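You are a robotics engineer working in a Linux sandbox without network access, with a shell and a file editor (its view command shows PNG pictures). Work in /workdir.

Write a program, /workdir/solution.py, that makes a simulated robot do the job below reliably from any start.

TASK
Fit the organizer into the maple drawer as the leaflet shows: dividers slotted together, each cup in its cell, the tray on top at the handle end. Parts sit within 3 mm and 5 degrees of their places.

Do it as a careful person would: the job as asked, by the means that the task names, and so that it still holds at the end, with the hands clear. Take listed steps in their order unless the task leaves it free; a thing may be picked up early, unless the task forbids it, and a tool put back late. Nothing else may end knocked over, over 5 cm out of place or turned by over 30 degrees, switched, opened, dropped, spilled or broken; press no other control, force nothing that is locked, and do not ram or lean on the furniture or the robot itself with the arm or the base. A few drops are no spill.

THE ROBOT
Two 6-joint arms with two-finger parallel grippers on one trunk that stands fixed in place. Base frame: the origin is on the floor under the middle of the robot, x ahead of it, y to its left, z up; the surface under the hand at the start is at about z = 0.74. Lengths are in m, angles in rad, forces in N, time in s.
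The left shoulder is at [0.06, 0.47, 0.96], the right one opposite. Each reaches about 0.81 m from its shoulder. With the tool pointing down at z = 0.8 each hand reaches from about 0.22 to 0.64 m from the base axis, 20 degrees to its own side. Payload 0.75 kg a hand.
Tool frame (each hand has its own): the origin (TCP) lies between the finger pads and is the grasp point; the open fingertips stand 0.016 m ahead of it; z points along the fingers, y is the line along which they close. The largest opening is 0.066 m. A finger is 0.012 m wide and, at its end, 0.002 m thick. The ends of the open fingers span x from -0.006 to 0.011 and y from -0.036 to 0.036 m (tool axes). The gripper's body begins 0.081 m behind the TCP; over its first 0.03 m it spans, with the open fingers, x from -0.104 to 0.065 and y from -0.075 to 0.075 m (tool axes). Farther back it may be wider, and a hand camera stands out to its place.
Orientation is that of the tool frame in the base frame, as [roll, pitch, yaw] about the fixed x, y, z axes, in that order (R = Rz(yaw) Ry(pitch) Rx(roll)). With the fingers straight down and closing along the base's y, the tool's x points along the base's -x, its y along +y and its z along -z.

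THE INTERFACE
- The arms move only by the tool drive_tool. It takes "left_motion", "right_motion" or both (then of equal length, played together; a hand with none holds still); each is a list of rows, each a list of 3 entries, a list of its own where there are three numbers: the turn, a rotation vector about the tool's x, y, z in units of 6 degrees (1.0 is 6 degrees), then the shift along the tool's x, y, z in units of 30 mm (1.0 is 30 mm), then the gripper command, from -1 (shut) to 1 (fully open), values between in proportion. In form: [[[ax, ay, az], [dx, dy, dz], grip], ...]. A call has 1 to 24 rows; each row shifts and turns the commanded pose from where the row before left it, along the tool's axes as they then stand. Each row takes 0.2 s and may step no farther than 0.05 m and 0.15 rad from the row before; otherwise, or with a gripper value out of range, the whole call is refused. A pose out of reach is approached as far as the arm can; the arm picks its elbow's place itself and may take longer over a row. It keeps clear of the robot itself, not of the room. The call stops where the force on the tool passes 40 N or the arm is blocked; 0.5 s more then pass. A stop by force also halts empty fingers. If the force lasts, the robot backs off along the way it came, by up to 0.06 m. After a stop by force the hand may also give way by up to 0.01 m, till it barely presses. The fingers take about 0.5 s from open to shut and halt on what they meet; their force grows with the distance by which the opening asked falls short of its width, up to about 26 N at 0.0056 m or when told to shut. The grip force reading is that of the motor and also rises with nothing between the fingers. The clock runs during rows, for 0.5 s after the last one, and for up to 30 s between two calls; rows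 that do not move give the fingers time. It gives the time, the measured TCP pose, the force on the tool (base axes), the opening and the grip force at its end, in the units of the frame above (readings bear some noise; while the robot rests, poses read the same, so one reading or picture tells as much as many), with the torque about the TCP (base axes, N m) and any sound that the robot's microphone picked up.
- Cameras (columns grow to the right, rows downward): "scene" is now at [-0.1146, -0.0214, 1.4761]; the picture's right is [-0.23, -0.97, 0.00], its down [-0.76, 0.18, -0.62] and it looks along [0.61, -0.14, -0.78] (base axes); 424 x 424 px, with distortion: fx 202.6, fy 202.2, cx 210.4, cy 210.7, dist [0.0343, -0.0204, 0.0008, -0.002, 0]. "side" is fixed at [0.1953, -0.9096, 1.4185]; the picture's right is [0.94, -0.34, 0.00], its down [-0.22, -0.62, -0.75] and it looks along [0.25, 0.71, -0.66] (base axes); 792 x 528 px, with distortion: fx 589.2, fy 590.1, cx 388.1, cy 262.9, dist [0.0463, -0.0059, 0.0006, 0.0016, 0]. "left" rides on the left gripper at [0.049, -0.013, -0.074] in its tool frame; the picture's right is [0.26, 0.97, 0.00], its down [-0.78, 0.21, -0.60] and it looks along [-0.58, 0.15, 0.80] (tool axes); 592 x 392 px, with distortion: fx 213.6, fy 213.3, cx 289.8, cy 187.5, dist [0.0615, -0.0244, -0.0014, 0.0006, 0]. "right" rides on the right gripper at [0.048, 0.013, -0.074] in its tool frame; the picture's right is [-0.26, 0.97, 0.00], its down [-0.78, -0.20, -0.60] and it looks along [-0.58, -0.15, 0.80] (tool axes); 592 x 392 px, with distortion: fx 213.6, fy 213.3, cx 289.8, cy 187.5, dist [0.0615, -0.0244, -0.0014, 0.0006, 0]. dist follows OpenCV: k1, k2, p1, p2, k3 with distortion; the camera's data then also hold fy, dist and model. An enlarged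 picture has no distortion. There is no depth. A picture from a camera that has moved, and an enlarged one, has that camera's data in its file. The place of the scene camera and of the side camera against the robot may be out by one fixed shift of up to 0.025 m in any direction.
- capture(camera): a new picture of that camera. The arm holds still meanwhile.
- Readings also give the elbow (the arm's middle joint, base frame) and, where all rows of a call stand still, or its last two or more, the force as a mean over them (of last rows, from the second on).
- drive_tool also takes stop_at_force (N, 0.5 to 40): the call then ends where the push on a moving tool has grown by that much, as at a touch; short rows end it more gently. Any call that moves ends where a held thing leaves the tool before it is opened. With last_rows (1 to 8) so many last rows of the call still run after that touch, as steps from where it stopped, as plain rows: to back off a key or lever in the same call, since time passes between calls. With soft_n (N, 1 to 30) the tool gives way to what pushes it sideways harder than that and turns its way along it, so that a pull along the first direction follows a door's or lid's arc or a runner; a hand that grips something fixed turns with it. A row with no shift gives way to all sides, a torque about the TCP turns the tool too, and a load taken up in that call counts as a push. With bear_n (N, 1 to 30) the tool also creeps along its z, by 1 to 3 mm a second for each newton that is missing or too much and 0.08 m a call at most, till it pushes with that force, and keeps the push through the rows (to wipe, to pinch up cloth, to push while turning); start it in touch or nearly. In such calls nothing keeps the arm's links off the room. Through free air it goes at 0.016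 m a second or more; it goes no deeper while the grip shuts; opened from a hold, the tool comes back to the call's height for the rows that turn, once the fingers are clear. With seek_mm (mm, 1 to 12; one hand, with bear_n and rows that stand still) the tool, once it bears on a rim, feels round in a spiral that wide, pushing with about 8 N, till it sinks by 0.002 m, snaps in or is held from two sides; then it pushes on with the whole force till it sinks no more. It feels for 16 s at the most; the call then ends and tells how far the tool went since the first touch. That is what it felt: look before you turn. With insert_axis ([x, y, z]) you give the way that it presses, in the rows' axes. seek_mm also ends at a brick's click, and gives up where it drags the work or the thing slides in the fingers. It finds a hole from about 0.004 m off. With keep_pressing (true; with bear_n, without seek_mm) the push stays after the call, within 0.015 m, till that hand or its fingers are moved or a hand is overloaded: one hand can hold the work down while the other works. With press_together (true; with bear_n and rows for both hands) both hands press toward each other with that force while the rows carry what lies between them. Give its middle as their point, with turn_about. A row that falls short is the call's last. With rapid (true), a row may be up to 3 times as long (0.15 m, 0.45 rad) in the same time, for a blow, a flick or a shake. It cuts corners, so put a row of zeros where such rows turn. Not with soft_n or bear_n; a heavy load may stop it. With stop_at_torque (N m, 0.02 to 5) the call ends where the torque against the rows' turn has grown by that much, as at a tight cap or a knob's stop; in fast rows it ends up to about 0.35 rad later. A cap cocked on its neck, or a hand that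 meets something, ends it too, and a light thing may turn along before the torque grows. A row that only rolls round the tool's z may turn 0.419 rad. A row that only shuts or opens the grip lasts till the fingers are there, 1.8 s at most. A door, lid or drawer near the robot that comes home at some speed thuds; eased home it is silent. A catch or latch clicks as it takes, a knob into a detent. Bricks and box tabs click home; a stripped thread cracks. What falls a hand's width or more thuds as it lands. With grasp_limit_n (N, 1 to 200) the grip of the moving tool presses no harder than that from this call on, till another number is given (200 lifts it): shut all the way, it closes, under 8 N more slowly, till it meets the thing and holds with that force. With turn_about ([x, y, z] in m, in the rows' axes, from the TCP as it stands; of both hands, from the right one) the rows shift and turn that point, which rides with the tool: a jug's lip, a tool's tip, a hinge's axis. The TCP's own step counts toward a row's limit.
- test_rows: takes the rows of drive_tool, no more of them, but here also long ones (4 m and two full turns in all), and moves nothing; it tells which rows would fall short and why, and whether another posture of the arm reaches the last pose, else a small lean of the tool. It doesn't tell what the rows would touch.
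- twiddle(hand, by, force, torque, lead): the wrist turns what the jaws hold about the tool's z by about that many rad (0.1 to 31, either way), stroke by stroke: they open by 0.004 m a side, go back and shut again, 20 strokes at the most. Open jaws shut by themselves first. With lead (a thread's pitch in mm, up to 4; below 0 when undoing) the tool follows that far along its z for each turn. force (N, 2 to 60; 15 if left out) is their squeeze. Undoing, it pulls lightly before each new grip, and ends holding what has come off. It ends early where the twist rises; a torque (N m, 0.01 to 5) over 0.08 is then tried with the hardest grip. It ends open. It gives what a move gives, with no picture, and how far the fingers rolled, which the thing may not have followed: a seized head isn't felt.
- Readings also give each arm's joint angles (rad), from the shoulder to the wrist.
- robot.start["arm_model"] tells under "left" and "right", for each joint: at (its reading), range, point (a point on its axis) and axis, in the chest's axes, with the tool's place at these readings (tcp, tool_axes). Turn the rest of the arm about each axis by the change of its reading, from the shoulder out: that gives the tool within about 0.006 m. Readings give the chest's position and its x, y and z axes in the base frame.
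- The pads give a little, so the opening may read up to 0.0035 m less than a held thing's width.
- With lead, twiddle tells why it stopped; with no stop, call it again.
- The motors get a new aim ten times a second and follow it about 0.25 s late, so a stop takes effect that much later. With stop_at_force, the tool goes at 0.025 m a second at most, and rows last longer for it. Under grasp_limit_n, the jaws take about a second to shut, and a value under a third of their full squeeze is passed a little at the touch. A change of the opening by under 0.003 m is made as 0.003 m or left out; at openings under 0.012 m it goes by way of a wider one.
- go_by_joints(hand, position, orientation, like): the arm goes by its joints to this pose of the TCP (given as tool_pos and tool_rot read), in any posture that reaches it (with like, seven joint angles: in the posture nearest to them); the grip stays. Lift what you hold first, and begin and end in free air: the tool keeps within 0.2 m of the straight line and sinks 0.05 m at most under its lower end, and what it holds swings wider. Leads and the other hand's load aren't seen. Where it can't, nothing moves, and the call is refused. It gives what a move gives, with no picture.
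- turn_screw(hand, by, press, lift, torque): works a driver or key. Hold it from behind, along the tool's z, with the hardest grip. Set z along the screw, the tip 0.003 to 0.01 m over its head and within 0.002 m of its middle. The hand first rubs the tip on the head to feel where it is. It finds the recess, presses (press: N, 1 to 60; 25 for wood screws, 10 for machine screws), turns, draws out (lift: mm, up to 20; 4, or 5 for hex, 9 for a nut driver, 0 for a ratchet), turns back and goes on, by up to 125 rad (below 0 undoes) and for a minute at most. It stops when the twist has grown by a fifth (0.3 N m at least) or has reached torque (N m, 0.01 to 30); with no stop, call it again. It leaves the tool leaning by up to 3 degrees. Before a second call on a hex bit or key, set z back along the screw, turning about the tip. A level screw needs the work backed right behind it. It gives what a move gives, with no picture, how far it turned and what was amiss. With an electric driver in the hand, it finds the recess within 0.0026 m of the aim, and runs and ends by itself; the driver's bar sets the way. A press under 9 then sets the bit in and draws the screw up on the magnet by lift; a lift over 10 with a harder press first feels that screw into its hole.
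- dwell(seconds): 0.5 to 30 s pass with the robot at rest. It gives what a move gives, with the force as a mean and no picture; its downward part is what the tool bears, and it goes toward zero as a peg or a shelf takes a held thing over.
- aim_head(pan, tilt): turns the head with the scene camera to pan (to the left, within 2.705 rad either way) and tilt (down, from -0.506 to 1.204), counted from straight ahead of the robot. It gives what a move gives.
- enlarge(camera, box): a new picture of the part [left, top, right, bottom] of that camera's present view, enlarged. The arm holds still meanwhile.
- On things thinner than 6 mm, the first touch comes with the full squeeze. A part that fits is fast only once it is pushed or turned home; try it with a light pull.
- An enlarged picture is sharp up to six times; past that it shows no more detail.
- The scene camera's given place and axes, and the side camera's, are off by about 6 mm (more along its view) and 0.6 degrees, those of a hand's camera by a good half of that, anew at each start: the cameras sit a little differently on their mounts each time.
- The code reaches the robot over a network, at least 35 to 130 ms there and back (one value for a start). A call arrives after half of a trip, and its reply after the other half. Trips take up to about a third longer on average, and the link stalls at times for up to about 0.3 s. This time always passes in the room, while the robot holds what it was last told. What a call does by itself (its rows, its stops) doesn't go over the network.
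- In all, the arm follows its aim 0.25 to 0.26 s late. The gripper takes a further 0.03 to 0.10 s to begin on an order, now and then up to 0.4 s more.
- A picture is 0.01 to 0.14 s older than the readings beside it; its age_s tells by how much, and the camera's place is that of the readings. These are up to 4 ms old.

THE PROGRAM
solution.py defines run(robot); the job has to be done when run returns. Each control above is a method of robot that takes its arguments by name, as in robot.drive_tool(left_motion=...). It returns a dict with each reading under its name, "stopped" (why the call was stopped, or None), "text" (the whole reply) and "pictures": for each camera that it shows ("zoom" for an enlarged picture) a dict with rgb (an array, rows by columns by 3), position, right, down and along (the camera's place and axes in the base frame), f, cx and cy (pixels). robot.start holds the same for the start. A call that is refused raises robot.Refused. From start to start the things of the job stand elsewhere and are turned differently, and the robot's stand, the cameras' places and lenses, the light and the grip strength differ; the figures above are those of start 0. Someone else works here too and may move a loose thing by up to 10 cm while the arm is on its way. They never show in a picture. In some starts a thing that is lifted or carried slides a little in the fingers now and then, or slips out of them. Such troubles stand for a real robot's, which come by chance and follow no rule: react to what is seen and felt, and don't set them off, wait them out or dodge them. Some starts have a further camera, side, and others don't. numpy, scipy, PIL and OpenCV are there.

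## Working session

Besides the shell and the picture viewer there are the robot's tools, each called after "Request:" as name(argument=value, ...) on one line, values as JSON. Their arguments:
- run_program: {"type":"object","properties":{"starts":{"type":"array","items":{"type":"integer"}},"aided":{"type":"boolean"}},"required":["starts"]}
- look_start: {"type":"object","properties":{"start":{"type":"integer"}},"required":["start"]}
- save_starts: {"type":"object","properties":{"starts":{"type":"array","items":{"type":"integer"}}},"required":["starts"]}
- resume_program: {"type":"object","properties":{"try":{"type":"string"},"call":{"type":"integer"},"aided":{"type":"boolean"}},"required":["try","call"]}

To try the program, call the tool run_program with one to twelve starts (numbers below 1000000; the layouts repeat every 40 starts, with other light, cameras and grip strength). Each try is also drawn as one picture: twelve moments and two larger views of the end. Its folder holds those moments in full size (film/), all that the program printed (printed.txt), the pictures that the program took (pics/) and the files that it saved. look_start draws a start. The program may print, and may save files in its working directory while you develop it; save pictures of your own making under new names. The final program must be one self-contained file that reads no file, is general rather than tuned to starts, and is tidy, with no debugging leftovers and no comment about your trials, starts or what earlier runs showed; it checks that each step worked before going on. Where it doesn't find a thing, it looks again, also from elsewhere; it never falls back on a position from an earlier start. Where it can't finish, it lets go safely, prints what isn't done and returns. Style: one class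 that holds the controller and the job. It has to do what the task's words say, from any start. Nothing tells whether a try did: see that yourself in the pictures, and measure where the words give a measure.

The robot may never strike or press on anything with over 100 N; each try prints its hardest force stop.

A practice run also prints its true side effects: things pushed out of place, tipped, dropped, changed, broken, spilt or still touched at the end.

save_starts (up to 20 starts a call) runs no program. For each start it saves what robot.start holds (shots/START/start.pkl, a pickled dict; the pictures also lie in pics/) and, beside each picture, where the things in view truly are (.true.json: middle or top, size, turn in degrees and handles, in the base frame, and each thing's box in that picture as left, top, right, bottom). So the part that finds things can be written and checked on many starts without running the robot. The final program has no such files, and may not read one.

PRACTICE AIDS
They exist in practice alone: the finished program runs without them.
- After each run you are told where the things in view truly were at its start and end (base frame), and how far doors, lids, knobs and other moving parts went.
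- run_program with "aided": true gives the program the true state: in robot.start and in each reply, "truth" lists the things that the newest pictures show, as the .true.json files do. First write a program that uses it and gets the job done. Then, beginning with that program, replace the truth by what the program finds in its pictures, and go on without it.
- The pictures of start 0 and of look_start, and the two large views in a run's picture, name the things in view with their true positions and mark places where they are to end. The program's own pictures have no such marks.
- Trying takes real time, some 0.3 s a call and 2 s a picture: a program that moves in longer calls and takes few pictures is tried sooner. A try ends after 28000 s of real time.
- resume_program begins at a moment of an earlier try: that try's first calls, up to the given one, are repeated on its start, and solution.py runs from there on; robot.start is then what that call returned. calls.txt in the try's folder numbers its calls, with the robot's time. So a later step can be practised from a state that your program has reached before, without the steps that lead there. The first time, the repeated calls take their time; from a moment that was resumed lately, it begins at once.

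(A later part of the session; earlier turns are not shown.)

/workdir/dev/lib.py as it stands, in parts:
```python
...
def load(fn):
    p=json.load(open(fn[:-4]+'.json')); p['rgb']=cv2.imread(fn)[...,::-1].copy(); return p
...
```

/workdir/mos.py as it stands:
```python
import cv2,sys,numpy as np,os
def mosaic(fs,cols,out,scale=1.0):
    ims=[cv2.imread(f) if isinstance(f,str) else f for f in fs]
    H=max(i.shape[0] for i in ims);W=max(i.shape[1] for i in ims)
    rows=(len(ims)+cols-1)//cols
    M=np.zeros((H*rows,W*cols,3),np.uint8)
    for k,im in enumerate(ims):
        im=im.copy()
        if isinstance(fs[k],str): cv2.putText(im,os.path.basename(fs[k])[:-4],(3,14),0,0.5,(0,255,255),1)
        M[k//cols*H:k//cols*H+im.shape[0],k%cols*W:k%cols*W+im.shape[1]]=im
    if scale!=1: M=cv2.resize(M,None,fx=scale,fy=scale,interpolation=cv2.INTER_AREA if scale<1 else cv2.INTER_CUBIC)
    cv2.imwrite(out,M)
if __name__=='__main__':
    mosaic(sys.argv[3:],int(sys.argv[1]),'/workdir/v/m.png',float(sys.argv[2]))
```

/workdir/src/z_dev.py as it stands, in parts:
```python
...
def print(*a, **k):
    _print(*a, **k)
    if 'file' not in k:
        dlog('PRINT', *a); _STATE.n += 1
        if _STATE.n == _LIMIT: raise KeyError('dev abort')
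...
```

View /workdir/runs/015_start0/film.png

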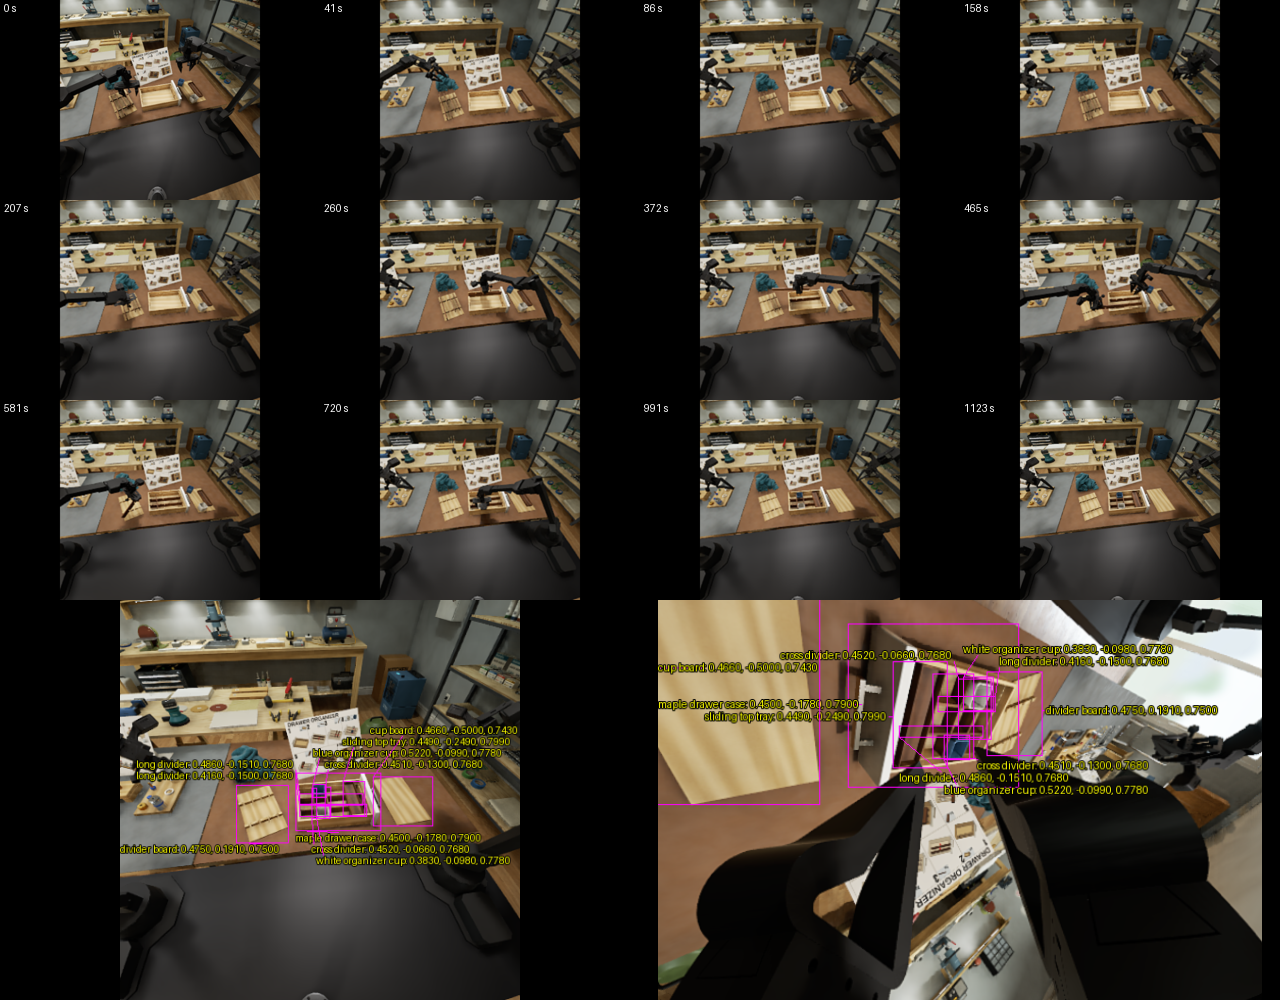

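```bash
cd /workdir && cat > dev/drift.py <<'EOF'
# where the true drawer moved, and the end state against the places
import sys,pickle,numpy as np
for d in sys.argv[1:]:
    L=pickle.load(open(f'/workdir/runs/{d}/log.pkl','rb')); last=None; out=[]
    for i,(n,k,r) in enumerate(L['log']):
        T=r.get('truth')
        if not T or not r.get('pictures'): continue
        T=T['things'] if isinstance(T,dict) else T
        for t in T:
            if t['name']=='maple drawer case':
                c=np.array(t['centre'][:2])
                if last is not None and np.abs(c-last).max()>1.5e-3: out.append(f'[{i+1}] {np.round((c-last)*1e3).astype(int)}')
                if last is None or np.abs(c-last).max()>1.5e-3: last=c
    print(d,' '.join(out))
EOF
python dev/drift.py 015_start0 015_start4 015_start11 015_start31; cut -c1-260 runs/015_start11/dev.txt | grep -v 'travel\|jaws' | sed 's/ sd \[[^]]*\]//' | awk '/PUT/{p=1} /LET_GO/{p=0} p||/PLAN/' | head -75
```

```text
015_start0 [476] [ 0 -2] [635] [1 3] [680] [ 0 -2]
015_start4 
015_start11 [127] [5 3] [232] [3 2] [236] [3 2] [477] [ 0 -2]
015_start31 [544] [ 3 -8]
[63] PLAN first long divider 8.7s cost 4.6 left tip [-50.   0.  17.] z [ 0.34  0.   -0.94] w 6 > tip [30.  0. 17.] z [-0.34  0.   -0.94] w 6 at [ 0.3  -0.01  0.9 ]
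[80] PLAN first long divider 1.8s cost 6.0 left tip [-49.   0.  18.] z [ 0.34 -0.   -0.94] w 0 > tip [30.  0. 17.] z [-0.42  0.   -0.91] w 6 at [ 0.29 -0.01  0.91]
[104] PLAN first long divider 0.0s cost 0.1 right tip [29.  0. 17.] z [-0.42  0.   -0.91] w 0 z 0.008
[104] PUT ['first long divider'] t=269.4
[105]     mv l n10 d0.8 err [-0.5  0.3 -0.4] q [-4  1  2  5  5 -7] w 0.0261
[106]     mv r n13 d294.5 err [ 1.  -1.3  1. ] q [-4  3 -9  1  9  0] w 0.0051
[109]   look 3.2s S fld:0.89/98 D:0.75/314 | L fld:0.76/55 D:0.82/296 | R fld:0.88/56 D:0.93/243 = 0.83 [123, 121] inn [ 0.8  0.2 -1.5 -0.2 -1.6  0. ]  rel [  0.7   1.1 118.6  -0.2  -1.5   0.3]  vs truth [1 3 0] tilt 2
[109] ENTER ['first long divider'] t=276.2
[110]     mv r n4 d37.8 err [ 0.4  0.5 -0. ] q [ 0  1 -2  1 -1 -2] w 0.0051
[111]     mv r n3 d18.8 err [ 0.2  0.9 -0. ] q [ 0  4 -6  4  4 -1] w 0.0051
[112]     mv r n2 d7.1 err [ 2.  -4.1 -1. ] q [-7  2 -1 -4  2  2] w 0.0051
[113]     mv r n3 d13.4 err [ 2.  -3.8  0.1] q [-6 -1 -1 -6  2  6] w 0.0051
[114]     mv r n2 d2.3 err [-0.4 -0.6 -0.6] q [ 0 -1  4 -2 -2  2] w 0.0051
[117]   look 2.8s S fld:0.92/86 D:0.82/358 | L fld:0.92/65 D:0.81/317 | R fld:0.79/62 D:0.88/246 = 0.87 [116, 117] inn [-0.2 -0.   0.2  0.1  0.2  0.1]  rel [-0.3  0.  49.8  0.1 -0.1  0.1]  vs truth [0 3 1] tilt 0
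[118]     mv r n4 d21.8 err [ 0.1 -0.6 -0.4] q [ 0  2 -3 -4  4  6] w 0.0051
[121]   look 1.6s S fld:0.93/87 D:0.81/358 | L fld:0.96/54 D:0.83/305 | R fld:0.74/62 D:0.88/214 = 0.87 [114, 116] inn [-0.2 -0.   0.3  0.1 -0.1 -0. ]  rel [-0.4 -0.  27.7  0.  -0.5 -0.1]  vs truth [0 3 1] tilt 0
[122]     mv r n2 d0.5 err [-0.9 -0.1 -0.3] q [ 1 -1  1 -3  2  5] w 0.0051
[123]     mv r n2 d1.0 err [-0.  -0.   1.7] q [ 0  0 -6 -4 10  2] w 0.0051
[124]     mv r n2 d1.7 err [-0.1 -0.   1.4] q [-1  0 -4  0  8 -3] w 0.0051
[125]     mv r n2 d1.3 err [-0.1 -0.1  0. ] q [ 0 -1  1  1 -1  3] w 0.0051
[126]     mv r n7 d30.0 err [ 4.6  2.4 16.1] q [ -3 -21 -11  11  14  -4] w 0.0051
[129]   look 2.2s S fld:0.94/80 D:0.31/355 | L fld:0.88/50 D:0.12/304 | R fld:0.80/65 D:0.22/206 = 0.86 [102, 106] inn [-0.2 -0.2  2.9 -0.3  1.9  0.1]  rel [-4.1  4.8 17.9  0.4  3.   0.1]  vs truth [-1  4  1] tilt 3
[129] FORGET ['drawer'] t=301.6
[160] PLAN second long divider 4.3s cost 6.7 left tip [ 0.  0. 17.] z [ 0.34  0.   -0.94] w 6 > tip [70.  0. 17.] z [-0.5   0.   -0.87] w 6 at [0.34 0.04 0.91]
[176] PLAN second long divider 0.7s cost 8.5 left tip [ 1. -0. 18.] z [ 0.34  0.   -0.94] w 0 > tip [70.  0. 17.] z [-0.5   0.   -0.87] w 6 at [0.34 0.04 0.91]
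[201] PLAN second long divider 0.0s cost 1.0 right tip [70.  0. 16.] z [-0.49  0.   -0.87] w 0 z 0.008
[201] PUT ['second long divider'] t=449.8
[202]     mv l n11 d1.4 err [0.  0.4 0. ] q [-5  0  3  8  2 -7] w 0.0261
[203]     mv r n20 d339.7 err [-0.2 -1.4 -1.5] q [ 0 -2  6 -7 -1  1] w 0.0051
[206]   look 1.1s S sld:0.70/93 D:0.80/383 | L sld:0.62/64 D:0.86/362 | R sld:0.78/80 D:0.93/252 = 0.69 [109, 104] inn [ 3.1 -0.4  1.   0.2  0.1 -0. ]  rel [  4.5  -2.4 116.3   0.1  -0.3   0.2]  vs truth [-4  0 -1] tilt 0
[206] ENTER ['second long divider'] t=458.4
[207]     mv r n4 d32.9 err [2.2 0.5 0.1] q [ -1  17 -33   2  11   3] w 0.0051
[208]     mv r n2 d2.6 err [2.  0.4 1.3] q [ 1  0 -5 -3 -6  1] w 0.0051
[209]     mv r n2 d2.5 err [-2.3 -0.1  2.3] q [  1 -11  14   1   3  -6] w 0.0051
[210]     mv r n3 d21.4 err [ 0.2  0.2 -0.2] q [ 1  1 -3 -2  0  3] w 0.0051
[211]     mv r n2 d7.6 err [-0.6 -3.7  0. ] q [-4 -5  7 -7  6 -5] w 0.0051
[212]     mv r n4 d16.1 err [ 2.2 -3.8  0.6] q [-5  2 -8 -6  4  2] w 0.0051
[213]     mv r n2 d2.7 err [ 1.1 -0.8  0.1] q [  0   4 -10  -6   4   7] w 0.0051
[216]   look 0.8s S sld:0.97/69 D:0.84/334 | L sld:0.91/69 D:0.87/307 | R sld:0.76/71 D:0.69/271 = 0.87 [115, 121] inn [-0.2 -0.3 -0.1 -0.1 -0.5  0.2]  rel [ 0.5  0.5 48.9  0.1 -0.4 -0.1]  vs truth [-3  0 -1] tilt 0
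[217]     mv r n2 d0.7 err [-0.4 -1.   2.1] q [-1 -3 -1 -1  7 -4] w 0.0051
[218]     mv r n2 d2.4 err [ 1.  -1.1  1.7] q [-2 -2 -3 -3  2 -2] w 0.0051
[219]     mv r n2 d2.3 err [ 0.6 -0.9  1.1] q [ -1   3 -10  -3   7   6] w 0.0051
[220]     mv r n2 d1.5 err [ 0.8 -0.6 -0.7] q [ 0  1 -1 -5 -3  7] w 0.0051
[221]     mv r n2 d1.2 err [-1.4 -0.6 -1.4] q [ 0 -2  8  0  0  3] w 0.0051
[222]     mv r n2 d1.9 err [-0.2 -0.8 -2.1] q [-1 -1  9  1 -7 -9] w 0.0051
[223]     mv r n4 d18.9 err [ 0.7 -0.7  2.7] q [-2 -4 -1  2  3 -2] w 0.0051
[226]   look 1.2s S sld:0.95/82 D:0.85/357 | L sld:0.91/64 D:0.87/339 | R sld:0.58/74 D:0.76/266 = 0.80 [116, 111] inn [ 0.2 -0.   0.3 -0.2 -0.1  0. ]  rel [ 0.4  0.9 31.3 -0.2  0.1 -0.1]  vs truth [-4 -1  0] tilt 0
[227]     mv r n2 d3.2 err [ 0.7 -1.7  1.5] q [-3 -1 -3  0  5  0] w 0.0051
[228]     mv r n2 d2.3 err [ 0.4 -1.8 -0.9] q [-3 -3  9  0 -6 -4] w 0.0051
[229]     mv r n2 d2.0 err [-0.4 -1.6 -0.3] q [-2 -2  4 -2  2  0] w 0.0051
[230]     mv r n2 d1.6 err [ 0.7 -1.5 -1.3] q [-2  3 -2 -1  0 -1] w 0.0051
[231]     mv r n6 d28.9 err [ 5.4  0.8 18.3] q [ -5 -17 -21  12  18   0] w 0.0051
[234]   look 1.1s S sld:0.96/80 D:0.77/358 | L sld:0.95/60 D:0.73/333 | R sld:0.74/68 D:0.60/252 = 0.87 [118, 115] inn [-1.8 -0.9  3.1 -0.7  2.3  0.5]  rel [-1.6  1.6 21.   0.1  3.2  0. ]  vs truth [-3  0 -1] tilt 3
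[235]     mv r n5 d20.9 err [ 4.8  1.6 18.8] q [ -5 -23 -10  17  10  -7] w 0.0055
[238]   look 1.0s S sld:0.99/78 D:0.81/352 | L sld:0.90/58 D:0.73/328 | R sld:0.74/72 D:0.59/247 = 0.86 [116, 114] inn [ 0.8 -0.6  2.4 -0.8  1.9  0.3]  rel [-0.3  1.7 18.8  0.4  3.1 -0. ]  vs truth [-3 -1 -1] tilt 3
[264] PLAN first cross divider 4.4s cost 4.2 left tip [-50.   0.  17.] z [ 0.34  0.   -0.94] w 6 > tip [50.  0. 17.] z [-0.26  0.   -0.97] w 6 at [ 0.31 -0.    0.9 ]
[280] PLAN first cross divider 1.1s cost 5.9 left tip [-49.  -0.  17.] z [ 0.34  0.   -0.94] w 0 > tip [50.  0. 17.] z [-0.26  0.   -0.97] w 6 at [ 0.31 -0.    0.9 ]
[304] PLAN first cross divider 0.0s cost 0.0 right tip [49. -0. 16.] z [-0.26  0.   -0.97] w 0 z 0.008
[304] PUT ['first cross divider'] t=615.4
[305]     mv l n9 d2.5 err [0.7 1.6 0.9] q [ -8   1  -3   2   5 -11] w 0.0261
[308]     mv r n43 d280.1 err [-0.2  1.2 -0.9] q [ 2  4 -4  2  3  0] w 0.0051
[311]   look 1.2s S fcd:0.57/7 D:0.87/363 | L fcd:0.66/56 D:0.84/349 | R fcd:0.76/91 D:0.85/337 = 0.69 [67, 67] inn [ 2.4 -0.3  1.   0.  -0.2 -0.2]  rel [  2.5  -1.1 118.   -0.1   0.   -0.1]  vs truth [-3  0 -1] tilt 0
[311] ENTER ['first cross divider'] t=632.3
[312]     mv r n4 d33.7 err [-1.1  0.8  0.1] q [ 0 -1  1  7  2  2] w 0.0051
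[313]     mv r n3 d19.2 err [ 1.  -0.5  0.9] q [-1  3 -8 -2  8  3] w 0.0051
[314]     mv r n2 d6.9 err [-2.9  2.2  0.4] q [ 4 -3  4  7  3 -1] w 0.0051
[315]     mv r n4 d17.0 err [-3.1  1.9 -1.7] q [ 4 -2 10  5 -6 -4] w 0.0051
[316]     mv r n2 d2.6 err [-0.3 -0.3 -1.6] q [ -1   2   1   4  -2 -10] w 0.0051
[319]   look 0.8s S fcd:0.00/6 D:0.88/327 | L fcd:0.67/66 D:0.82/318 | R fcd:0.73/64 D:0.87/175 = 0.65 [65, 67] inn [-0.5 -0.   0.6 -0.1  0.7 -0. ]  rel [-0.6  0.2 48.4 -0.1  0.7  0.1]  vs truth [-4  0 -1] tilt 1
[320]     mv r n2 d1.4 err [-0.4 -0.1  0.4] q [ 1 -1  0 -3  3  3] w 0.0051
[321]     mv r n4 d21.6 err [-1.1  0.1 -0.2] q [ 1 -2  5  0 -1 -1] w 0.0051
[324]   look 0.8s S fcd:0.00/2 D:0.89/335 | L fcd:0.63/52 D:0.82/311 | R fcd:0.58/64 D:0.69/165 = 0.58 [43, 40] inn [-0.   0.1  1.4 -0.2 -0.2 -0.1]  rel [ 0.3  0.7 28.7 -0.2 -0.4 -0. ]  vs truth [-3  0  0] tilt 0
[325]     mv r n2 d1.4 err [-0.5 -1.1 -2.1] q [ -2  -1  10   1 -11   1] w 0.0051
[326]     mv r n2 d2.4 err [ 0.  -0.6  1.1] q [-1  0 -5  0 10  1] w 0.0051
[327]     mv r n2 d1.3 err [-1.5 -0.8 -1.5] q [0 0 6 0 0 1] w 0.0051
```

View /workdir/runs/015_start11/fit234.jpg

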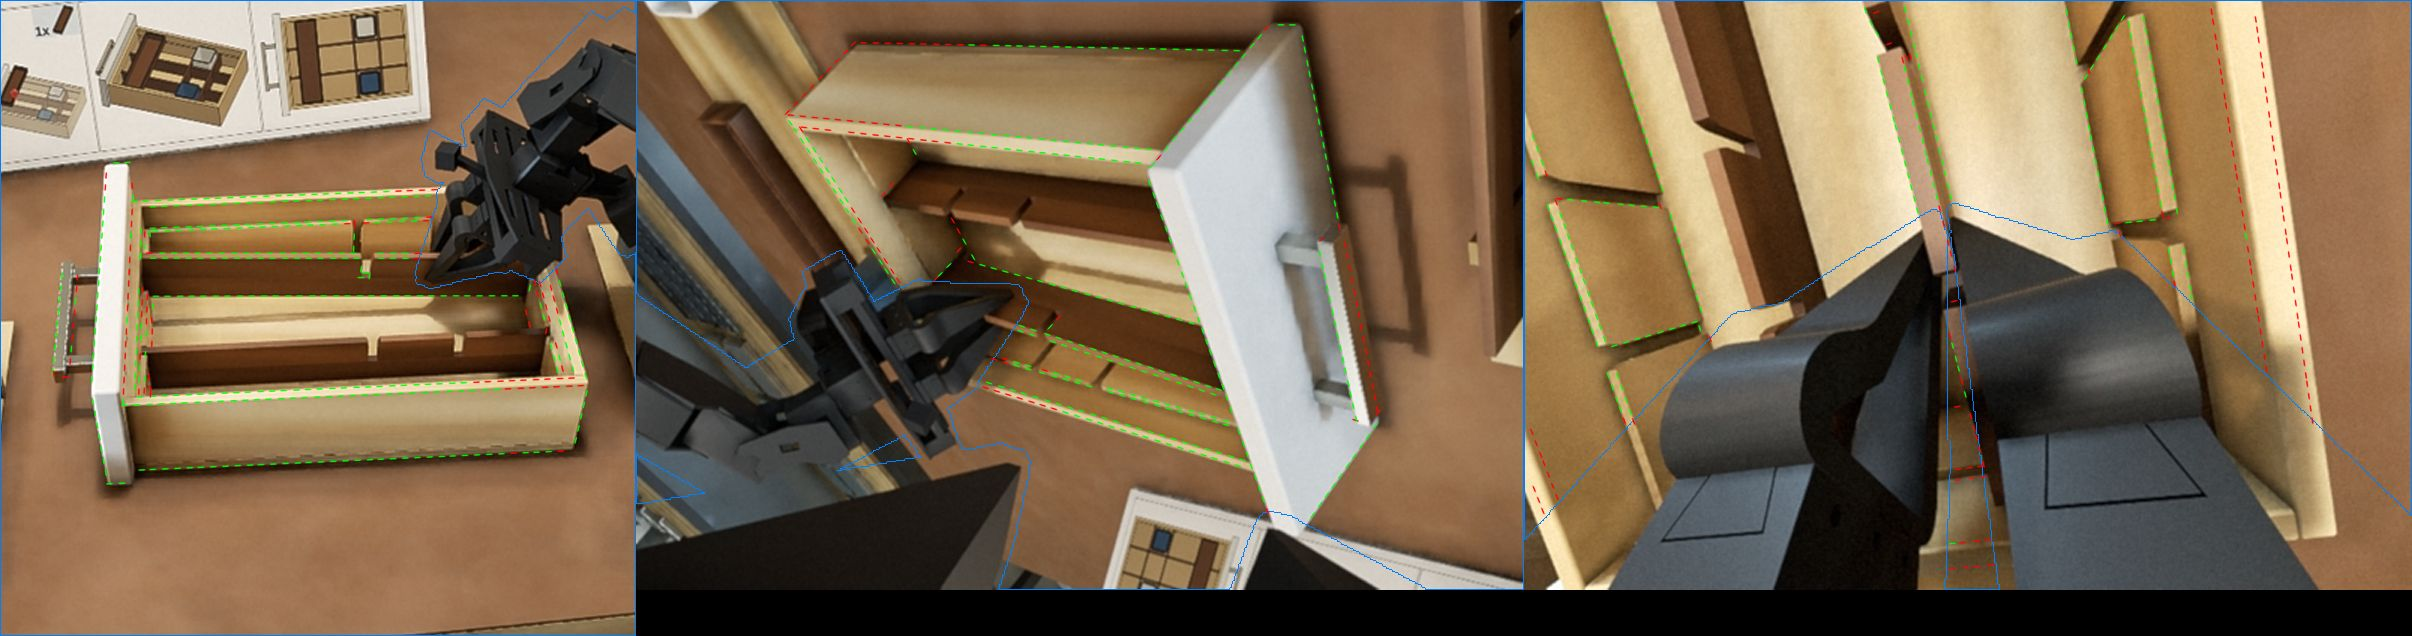

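```bash
cd /workdir && cut -c1-250 runs/015_start11/dev.txt | grep -v 'travel\|jaws' | sed 's/ sd \[[^]]*\]//' > /tmp/a.txt; grep -n "PRESS\|INSPECT" -A1 /tmp/a.txt | grep -v "^--" | head -12 | cut -c1-220; awk '/PLAN white/{p=1} /PLAN tray/{p=0} p' /tmp/a.txt | head -64
```

```text
99:[133] INSPECT ['first long divider'] t=315.8
100-[136]   look 5.1s S fld:0.96/104 D:0.83/441 | L fld:0.92/75 D:0.88/333 | R fld:0.91/96 D:0.94/436 = 0.92 [0, 185, 184] inn [ 2.7 -3.6 -2.4  0.  -0.  -0.2]   vs truth [-4  1  0] tilt 3
105:[143] PRESS ['first long divider'] t=322.9
106-[146]     mv r n18 d556.8 err [-0.3  1.9  1.4] q [ 2  2 -7  2  2 -2] w 0.0
112:[152] INSPECT ['first long divider'] t=371.7
113-[155]   look 3.2s S fld:0.96/81 D:0.88/451 | L fld:0.91/57 D:0.90/364 | R fld:0.94/69 D:0.94/452 = 0.93 [157, 0, 70] inn [  1.8  -0.8 -16.2  -0.8  -3.1   0. ]  rel [-0.4  0.2 -0.8 -0.4 -0.1 -0. ]  vs truth [-5  0  0]
175:[242] INSPECT ['second long divider'] t=507.9
176-[245]   look 2.9s S sld:0.96/97 D:0.90/400 | L sld:0.92/78 D:0.91/357 | R sld:0.90/90 D:0.95/461 = 0.92 [0, 183, 165] inn [-1.  -1.2 -0.1  0.5  0.4  0.4]  rel [-1.3  0.5 18.7  0.9  3.5  0.3]  vs truth [-4  0  0] tilt
178:[245] PRESS ['second long divider'] t=507.9
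179-[248]     mv r n20 d541.3 err [-2.7  5.4  2.4] q [ 9  0 -5 -1  1  3] w 0.0
187:[256] INSPECT ['second long divider'] t=539.6
188-[259]   look 2.7s S sld:0.97/73 D:0.90/444 | L sld:0.96/67 D:0.92/374 | R sld:0.96/67 D:0.96/485 = 0.95 [137, 0, 160] inn [  1.8  -1.3 -18.9  -0.4  -3.3  -0.2]  rel [-0.7 -0.5 -0.2  0.5  0.1  0.2]  vs truth [-5  1  0
[425] PLAN white cup 0.4s cost 3.4 right tip [26.  0. 44.] z [ 0.    0.5  -0.87] w 3 z 0.008
[425] GRASP ['white cup', 'right'] t=807.5
[427]     mv r n12 d301.0 err [0.8 1.4 1.2] q [ 4 -4  0 -3 -5  3] w 0.0222
[430]   look 0.7s S wc:0.75/95 | L wc:0.73/93 | R wc:0.55/288 = 0.67 [177, 175] inn [ 0.2  0.5  0.6 -0.  -0.1 -0.1]   vs truth [-3  0 -2] tilt 7
[431]     mv r n4 d31.5 err [-0.3  0.5 -0.5] q [ 4  0  2 -4 -3  5] w 0.0222
[434]   look 0.6s S wc:0.72/90 | L wc:0.74/80 | R wc:0.63/254 = 0.69 [164, 163] inn [-0.  -0.1  0.   0.  -0.  -0. ]   vs truth [-3  0 -2] tilt 7
[435]     mv r n4 d29.1 err [2.6 2.  4.5] q [  0  -4 -12   4  11  -1] w 0.0222
[436]     mv r n2 d5.8 err [2.2 1.7 4.5] q [ 0 -6 -8  4  8  6] w 0.0218
[437]     mv r n2 d5.3 err [1.9 1.6 4.4] q [  0 -10  -2   4   1   4] w 0.0218
[440]   look 0.5s S wc:0.68/81 | L wc:0.76/62 | R wc:0.68/241 = 0.70 [153, 152] inn [ 0.1 -0.   0.1  0.   0.   0. ]   vs truth [-2  0 -2] tilt 6
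[441]     mv r n2 d4.4 err [1.9 1.5 3.6] q [ 0 -5 -7  4  7 -1] w 0.0222
[442]     mv r n2 d4.4 err [-2.  -0.5 -3.1] q [ 3  4  6 -5 -6  5] w 0.0222
[443]     mv r n2 d3.6 err [-0.5  0.2 -2.9] q [ 0  5  3  2 -8 -4] w 0.0222
[445]     mv r n11 d128.0 err [-0.1 -0.6 -1.4] q [-2 -1  6  0 -8 -4] w 0.002
[445] PLAN white cup 0.0s cost 1.6 right tip [26. -0. 43.] z [ 0.    0.5  -0.87] w 0 z 0.008
[445] PUT ['white cup'] t=831.1
[446]     mv l n7 d1.7 err [0.4 0.1 0.7] q [ 0 -1  0  1 -3  0] w 0.0261
[448]     mv r n27 d271.3 err [-0.1  0.2 -8.8] q [ 0 15 -2  0 -1 -7] w 0.002
[451]   look 2.7s S wc:0.80/15 D:0.84/406 | L wc:0.88/17 D:0.86/363 | R wc:0.86/65 D:0.95/214 = 0.83 [69, 27] inn [ 1.8 -7.5  1.6 -0.5 -2.1 -0.3]  rel [  3.   -7.6 110.6  -0.8  -3.1  -0.2]  vs truth [-3  0  0] tilt 2
[452]     mv r n2 d8.8 err [0.5 0.2 6.9] q [ -1  -3 -16   6  12  -3] w 0.002
[453]     mv r n2 d6.8 err [-0.8 -0.5 -5.8] q [ 1  8  2 -3  1  4] w 0.002
[454]     mv r n2 d5.9 err [-1.2  0.7 -5. ] q [-1  6  1 10  1 -5] w 0.002
[455]     mv r n2 d5.2 err [-0.9  0.1 -2.7] q [ 1  0  8  0 -3 -2] w 0.002
[456]     mv r n2 d2.8 err [-0.9 -1.2 -0.7] q [ 0  1 -1 -2  8  0] w 0.002
[457]     mv r n2 d1.6 err [-0.1 -1.1  0.4] q [ 0  2 -5 -4  8  0] w 0.002
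[458]     mv r n10 d68.5 err [-1.6 -1.  -3.2] q [ 0 -3 16 -3 -8  0] w 0.002
[461]   look 1.2s S wc:0.50/12 D:0.87/367 | L wc:1.00/20 D:0.85/330 | R wc:0.66/58 D:0.94/293 = 0.70 [60, 61] inn [ 0.1 -0.1  0.2  0.1 -0.   0.2]  rel [ 1.7 -0.6 46.   0.1 -0.5  0.1]  vs truth [-4  0  0] tilt 0
[462]     mv r n2 d3.3 err [-0.6  0.7 -0.2] q [ 2  2 -4 -1  5  4] w 0.002
[463]     mv r n4 d20.9 err [-0.3  1.  -0.3] q [ 1  3 -5  5  4 -8] w 0.002
[466]   look 1.2s S wc:0.67/3 D:0.86/361 | L wc:0.82/11 D:0.85/323 | R wc:0.85/59 D:0.91/316 = 0.81 [52, 54] inn [ 0.1 -0.1 -0.  -0.1 -0.1  0.1]  rel [-0.7  0.2 27.5 -0.1 -0.2  0.4]  vs truth [-4  0 -1] tilt 1
[467]     mv r n2 d1.0 err [-0.7 -0.5 -1. ] q [ 1  1  0 -2  5  0] w 0.002
[468]     mv r n2 d1.3 err [-0.6  0.3  0.5] q [ 0  0 -2  3  5 -1] w 0.002
[469]     mv r n7 d30.5 err [0.4 0.9 2.1] q [ 0 -2 -3  4  2 -7] w 0.002
[472]   look 1.1s S wc:0.67/3 D:0.85/358 | L wc:1.00/4 D:0.85/310 | R wc:0.88/56 D:0.86/376 = 0.84 [49, 48] inn [ 0.1 -0.1  0.1 -0.2 -0.2 -0.2]  rel [-0.7  1.2 -0.1 -0.3  0.1  0.1]  vs truth [-4  0  0] tilt 1
[472] LET_GO ['white cup', 'drawer'] t=867.8
[474]     mv r n6 d60.0 err [1.  0.7 0.8] q [ -1  -2   3   2 -11  -6] w 0.0218
[476]     mv r n19 d468.3 err [ 0.2 -1.6 -1.8] q [-1  3  0 -7 -2 -1] w 0.0218
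[476] INSPECT ['white cup'] t=880.9
[479]   look 2.4s S wc:1.00/9 D:0.86/414 | L wc:0.92/12 D:0.91/352 | R wc:0.86/29 D:0.97/477 = 0.87 [41, 39, 49] inn [-0.9 -1.2 -0.6  1.2  0.2 -0.4]  rel [-1.6 -0.  -0.7  0.9  0.2 -0.3]  vs truth [-4  1 -1] tilt 0
[479] INSTALL ['blue cup'] t=880.9
[480]     mv l n4 d1.5 err [-0.9 -0.1 -0.5] q [ 0  3 -2 -2  8  1] w 0.0261
[481]     mv r n8 d2.8 err [-0.4 -0.2 -0.3] q [-4 -4  5  6 -4 -4] w 0.0218
[484]   look 0.4s S bc:0.94/70 | L bc:0.76/34 | R bc:0.92/137 = 0.88 [166, 167] inn [ 0.5 -0.2 -0.4 -0.   0.  -0.1]   vs truth [ 0 -1 -4] tilt 0
[484] PLAN blue cup 1.0s cost 1.6 right tip [ 0.  0. 44.] z [ 0.26  0.   -0.97] w 55 z 0.008
[484] GRASP ['blue cup', 'right'] t=888.2
[486]     mv r n19 d402.5 err [-0.4  1.7 -0.1] q [ 4  0  1 -4  0  2] w 0.0655
[489]   look 0.4s S bc:0.85/68 | L bc:0.84/31 | R bc:0.57/257 = 0.73 [142, 135] inn [-0.2  0.2  0.2 -0.  -0.   0.2]   vs truth [-1 -1 -4] tilt 0
[490]     mv r n4 d29.8 err [0.8 1.6 0.5] q [  3   4 -10  -4   6   5] w 0.0655
[491]     mv r n2 d2.0 err [0.2 0.6 0.5] q [-1  0 -2  7  1 -3] w 0.0655
[494]   look 0.4s S bc:0.78/58 | L bc:0.84/32 | R bc:0.58/257 = 0.71 [136, 134] inn [ 0.1 -0.2 -0.   0.  -0.1  0. ]   vs truth [-1 -1 -4] tilt 0
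[495]     mv r n4 d30.3 err [ 0.   0.1 -0.6] q [ 0  4 -6 -1  6 -1] w 0.0655
[498]   look 0.3s S bc:0.68/44 | L bc:0.76/25 | R bc:0.53/247 = 0.62 [104, 105] inn [ 0.1 -0.1 -0.1  0.   0.   0.1]   vs truth [ 0 -1 -4] tilt 0
[500]     mv r n10 d123.9 err [ 0.1  0.3 -0.5] q [  0  10 -18   2  15  -1] w 0.0546
[500] PLAN blue cup 0.0s cost 0.3 right tip [ 2. -0. 44.] z [ 0.27  0.   -0.96] w 0 z 0.008
[500] PUT ['blue cup'] t=907.7
[501]     mv r n10 d262.2 err [-1.2  0.7  0.1] q [ 1 -3  5  4 -3 -3] w 0.0546
[504]   look 1.5s S bc:0.43/30 D:0.84/367 | L bc:0.84/31 D:0.84/308 | R bc:0.66/118 D:0.88/227 = 0.64 [70, 24] inn [ 7.  -1.3 -2.2 -1.4 -7.5 -0.2]  rel [  6.    0.3 114.5  -1.   -7.7   0.1]  vs truth [-2 -1 -1] tilt 6
[505]     mv r n3 d3.7 err [-0.1 -1.8 -0.7] q [-2 -5 11 -2 -6  3] w 0.0546
[506]     mv r n2 d1.7 err [ 2.1  0.2 -0.8] q [-1  2 -1 -1 -9  3] w 0.0546
[507]     mv r n2 d2.3 err [ 0.3  1.  -0.2] q [ 1 -2  5  1 -9  1] w 0.0546
[508]     mv r n2 d1.0 err [-1.1  0.2 -0.2] q [ 2 -2  4 -1  0 -2] w 0.0546
[509]     mv r n2 d1.1 err [ 1.1  0.8 -0.2] q [ 0  0  2 -1 -9  5] w 0.0546
[510]     mv r n2 d1.3 err [0.4 0.8 0.1] q [ 0 -2  4  1 -7  0] w 0.0546
[511]     mv r n10 d68.3 err [-0.1 -0.1  0.3] q [ 1 -5  9 -2 -9  1] w 0.0546
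```

```bash
cd /workdir && python mos.py 1 0.75 runs/015_start31/fit527.jpg runs/015_start31/fit535.jpg
```

```text
(no output)
```

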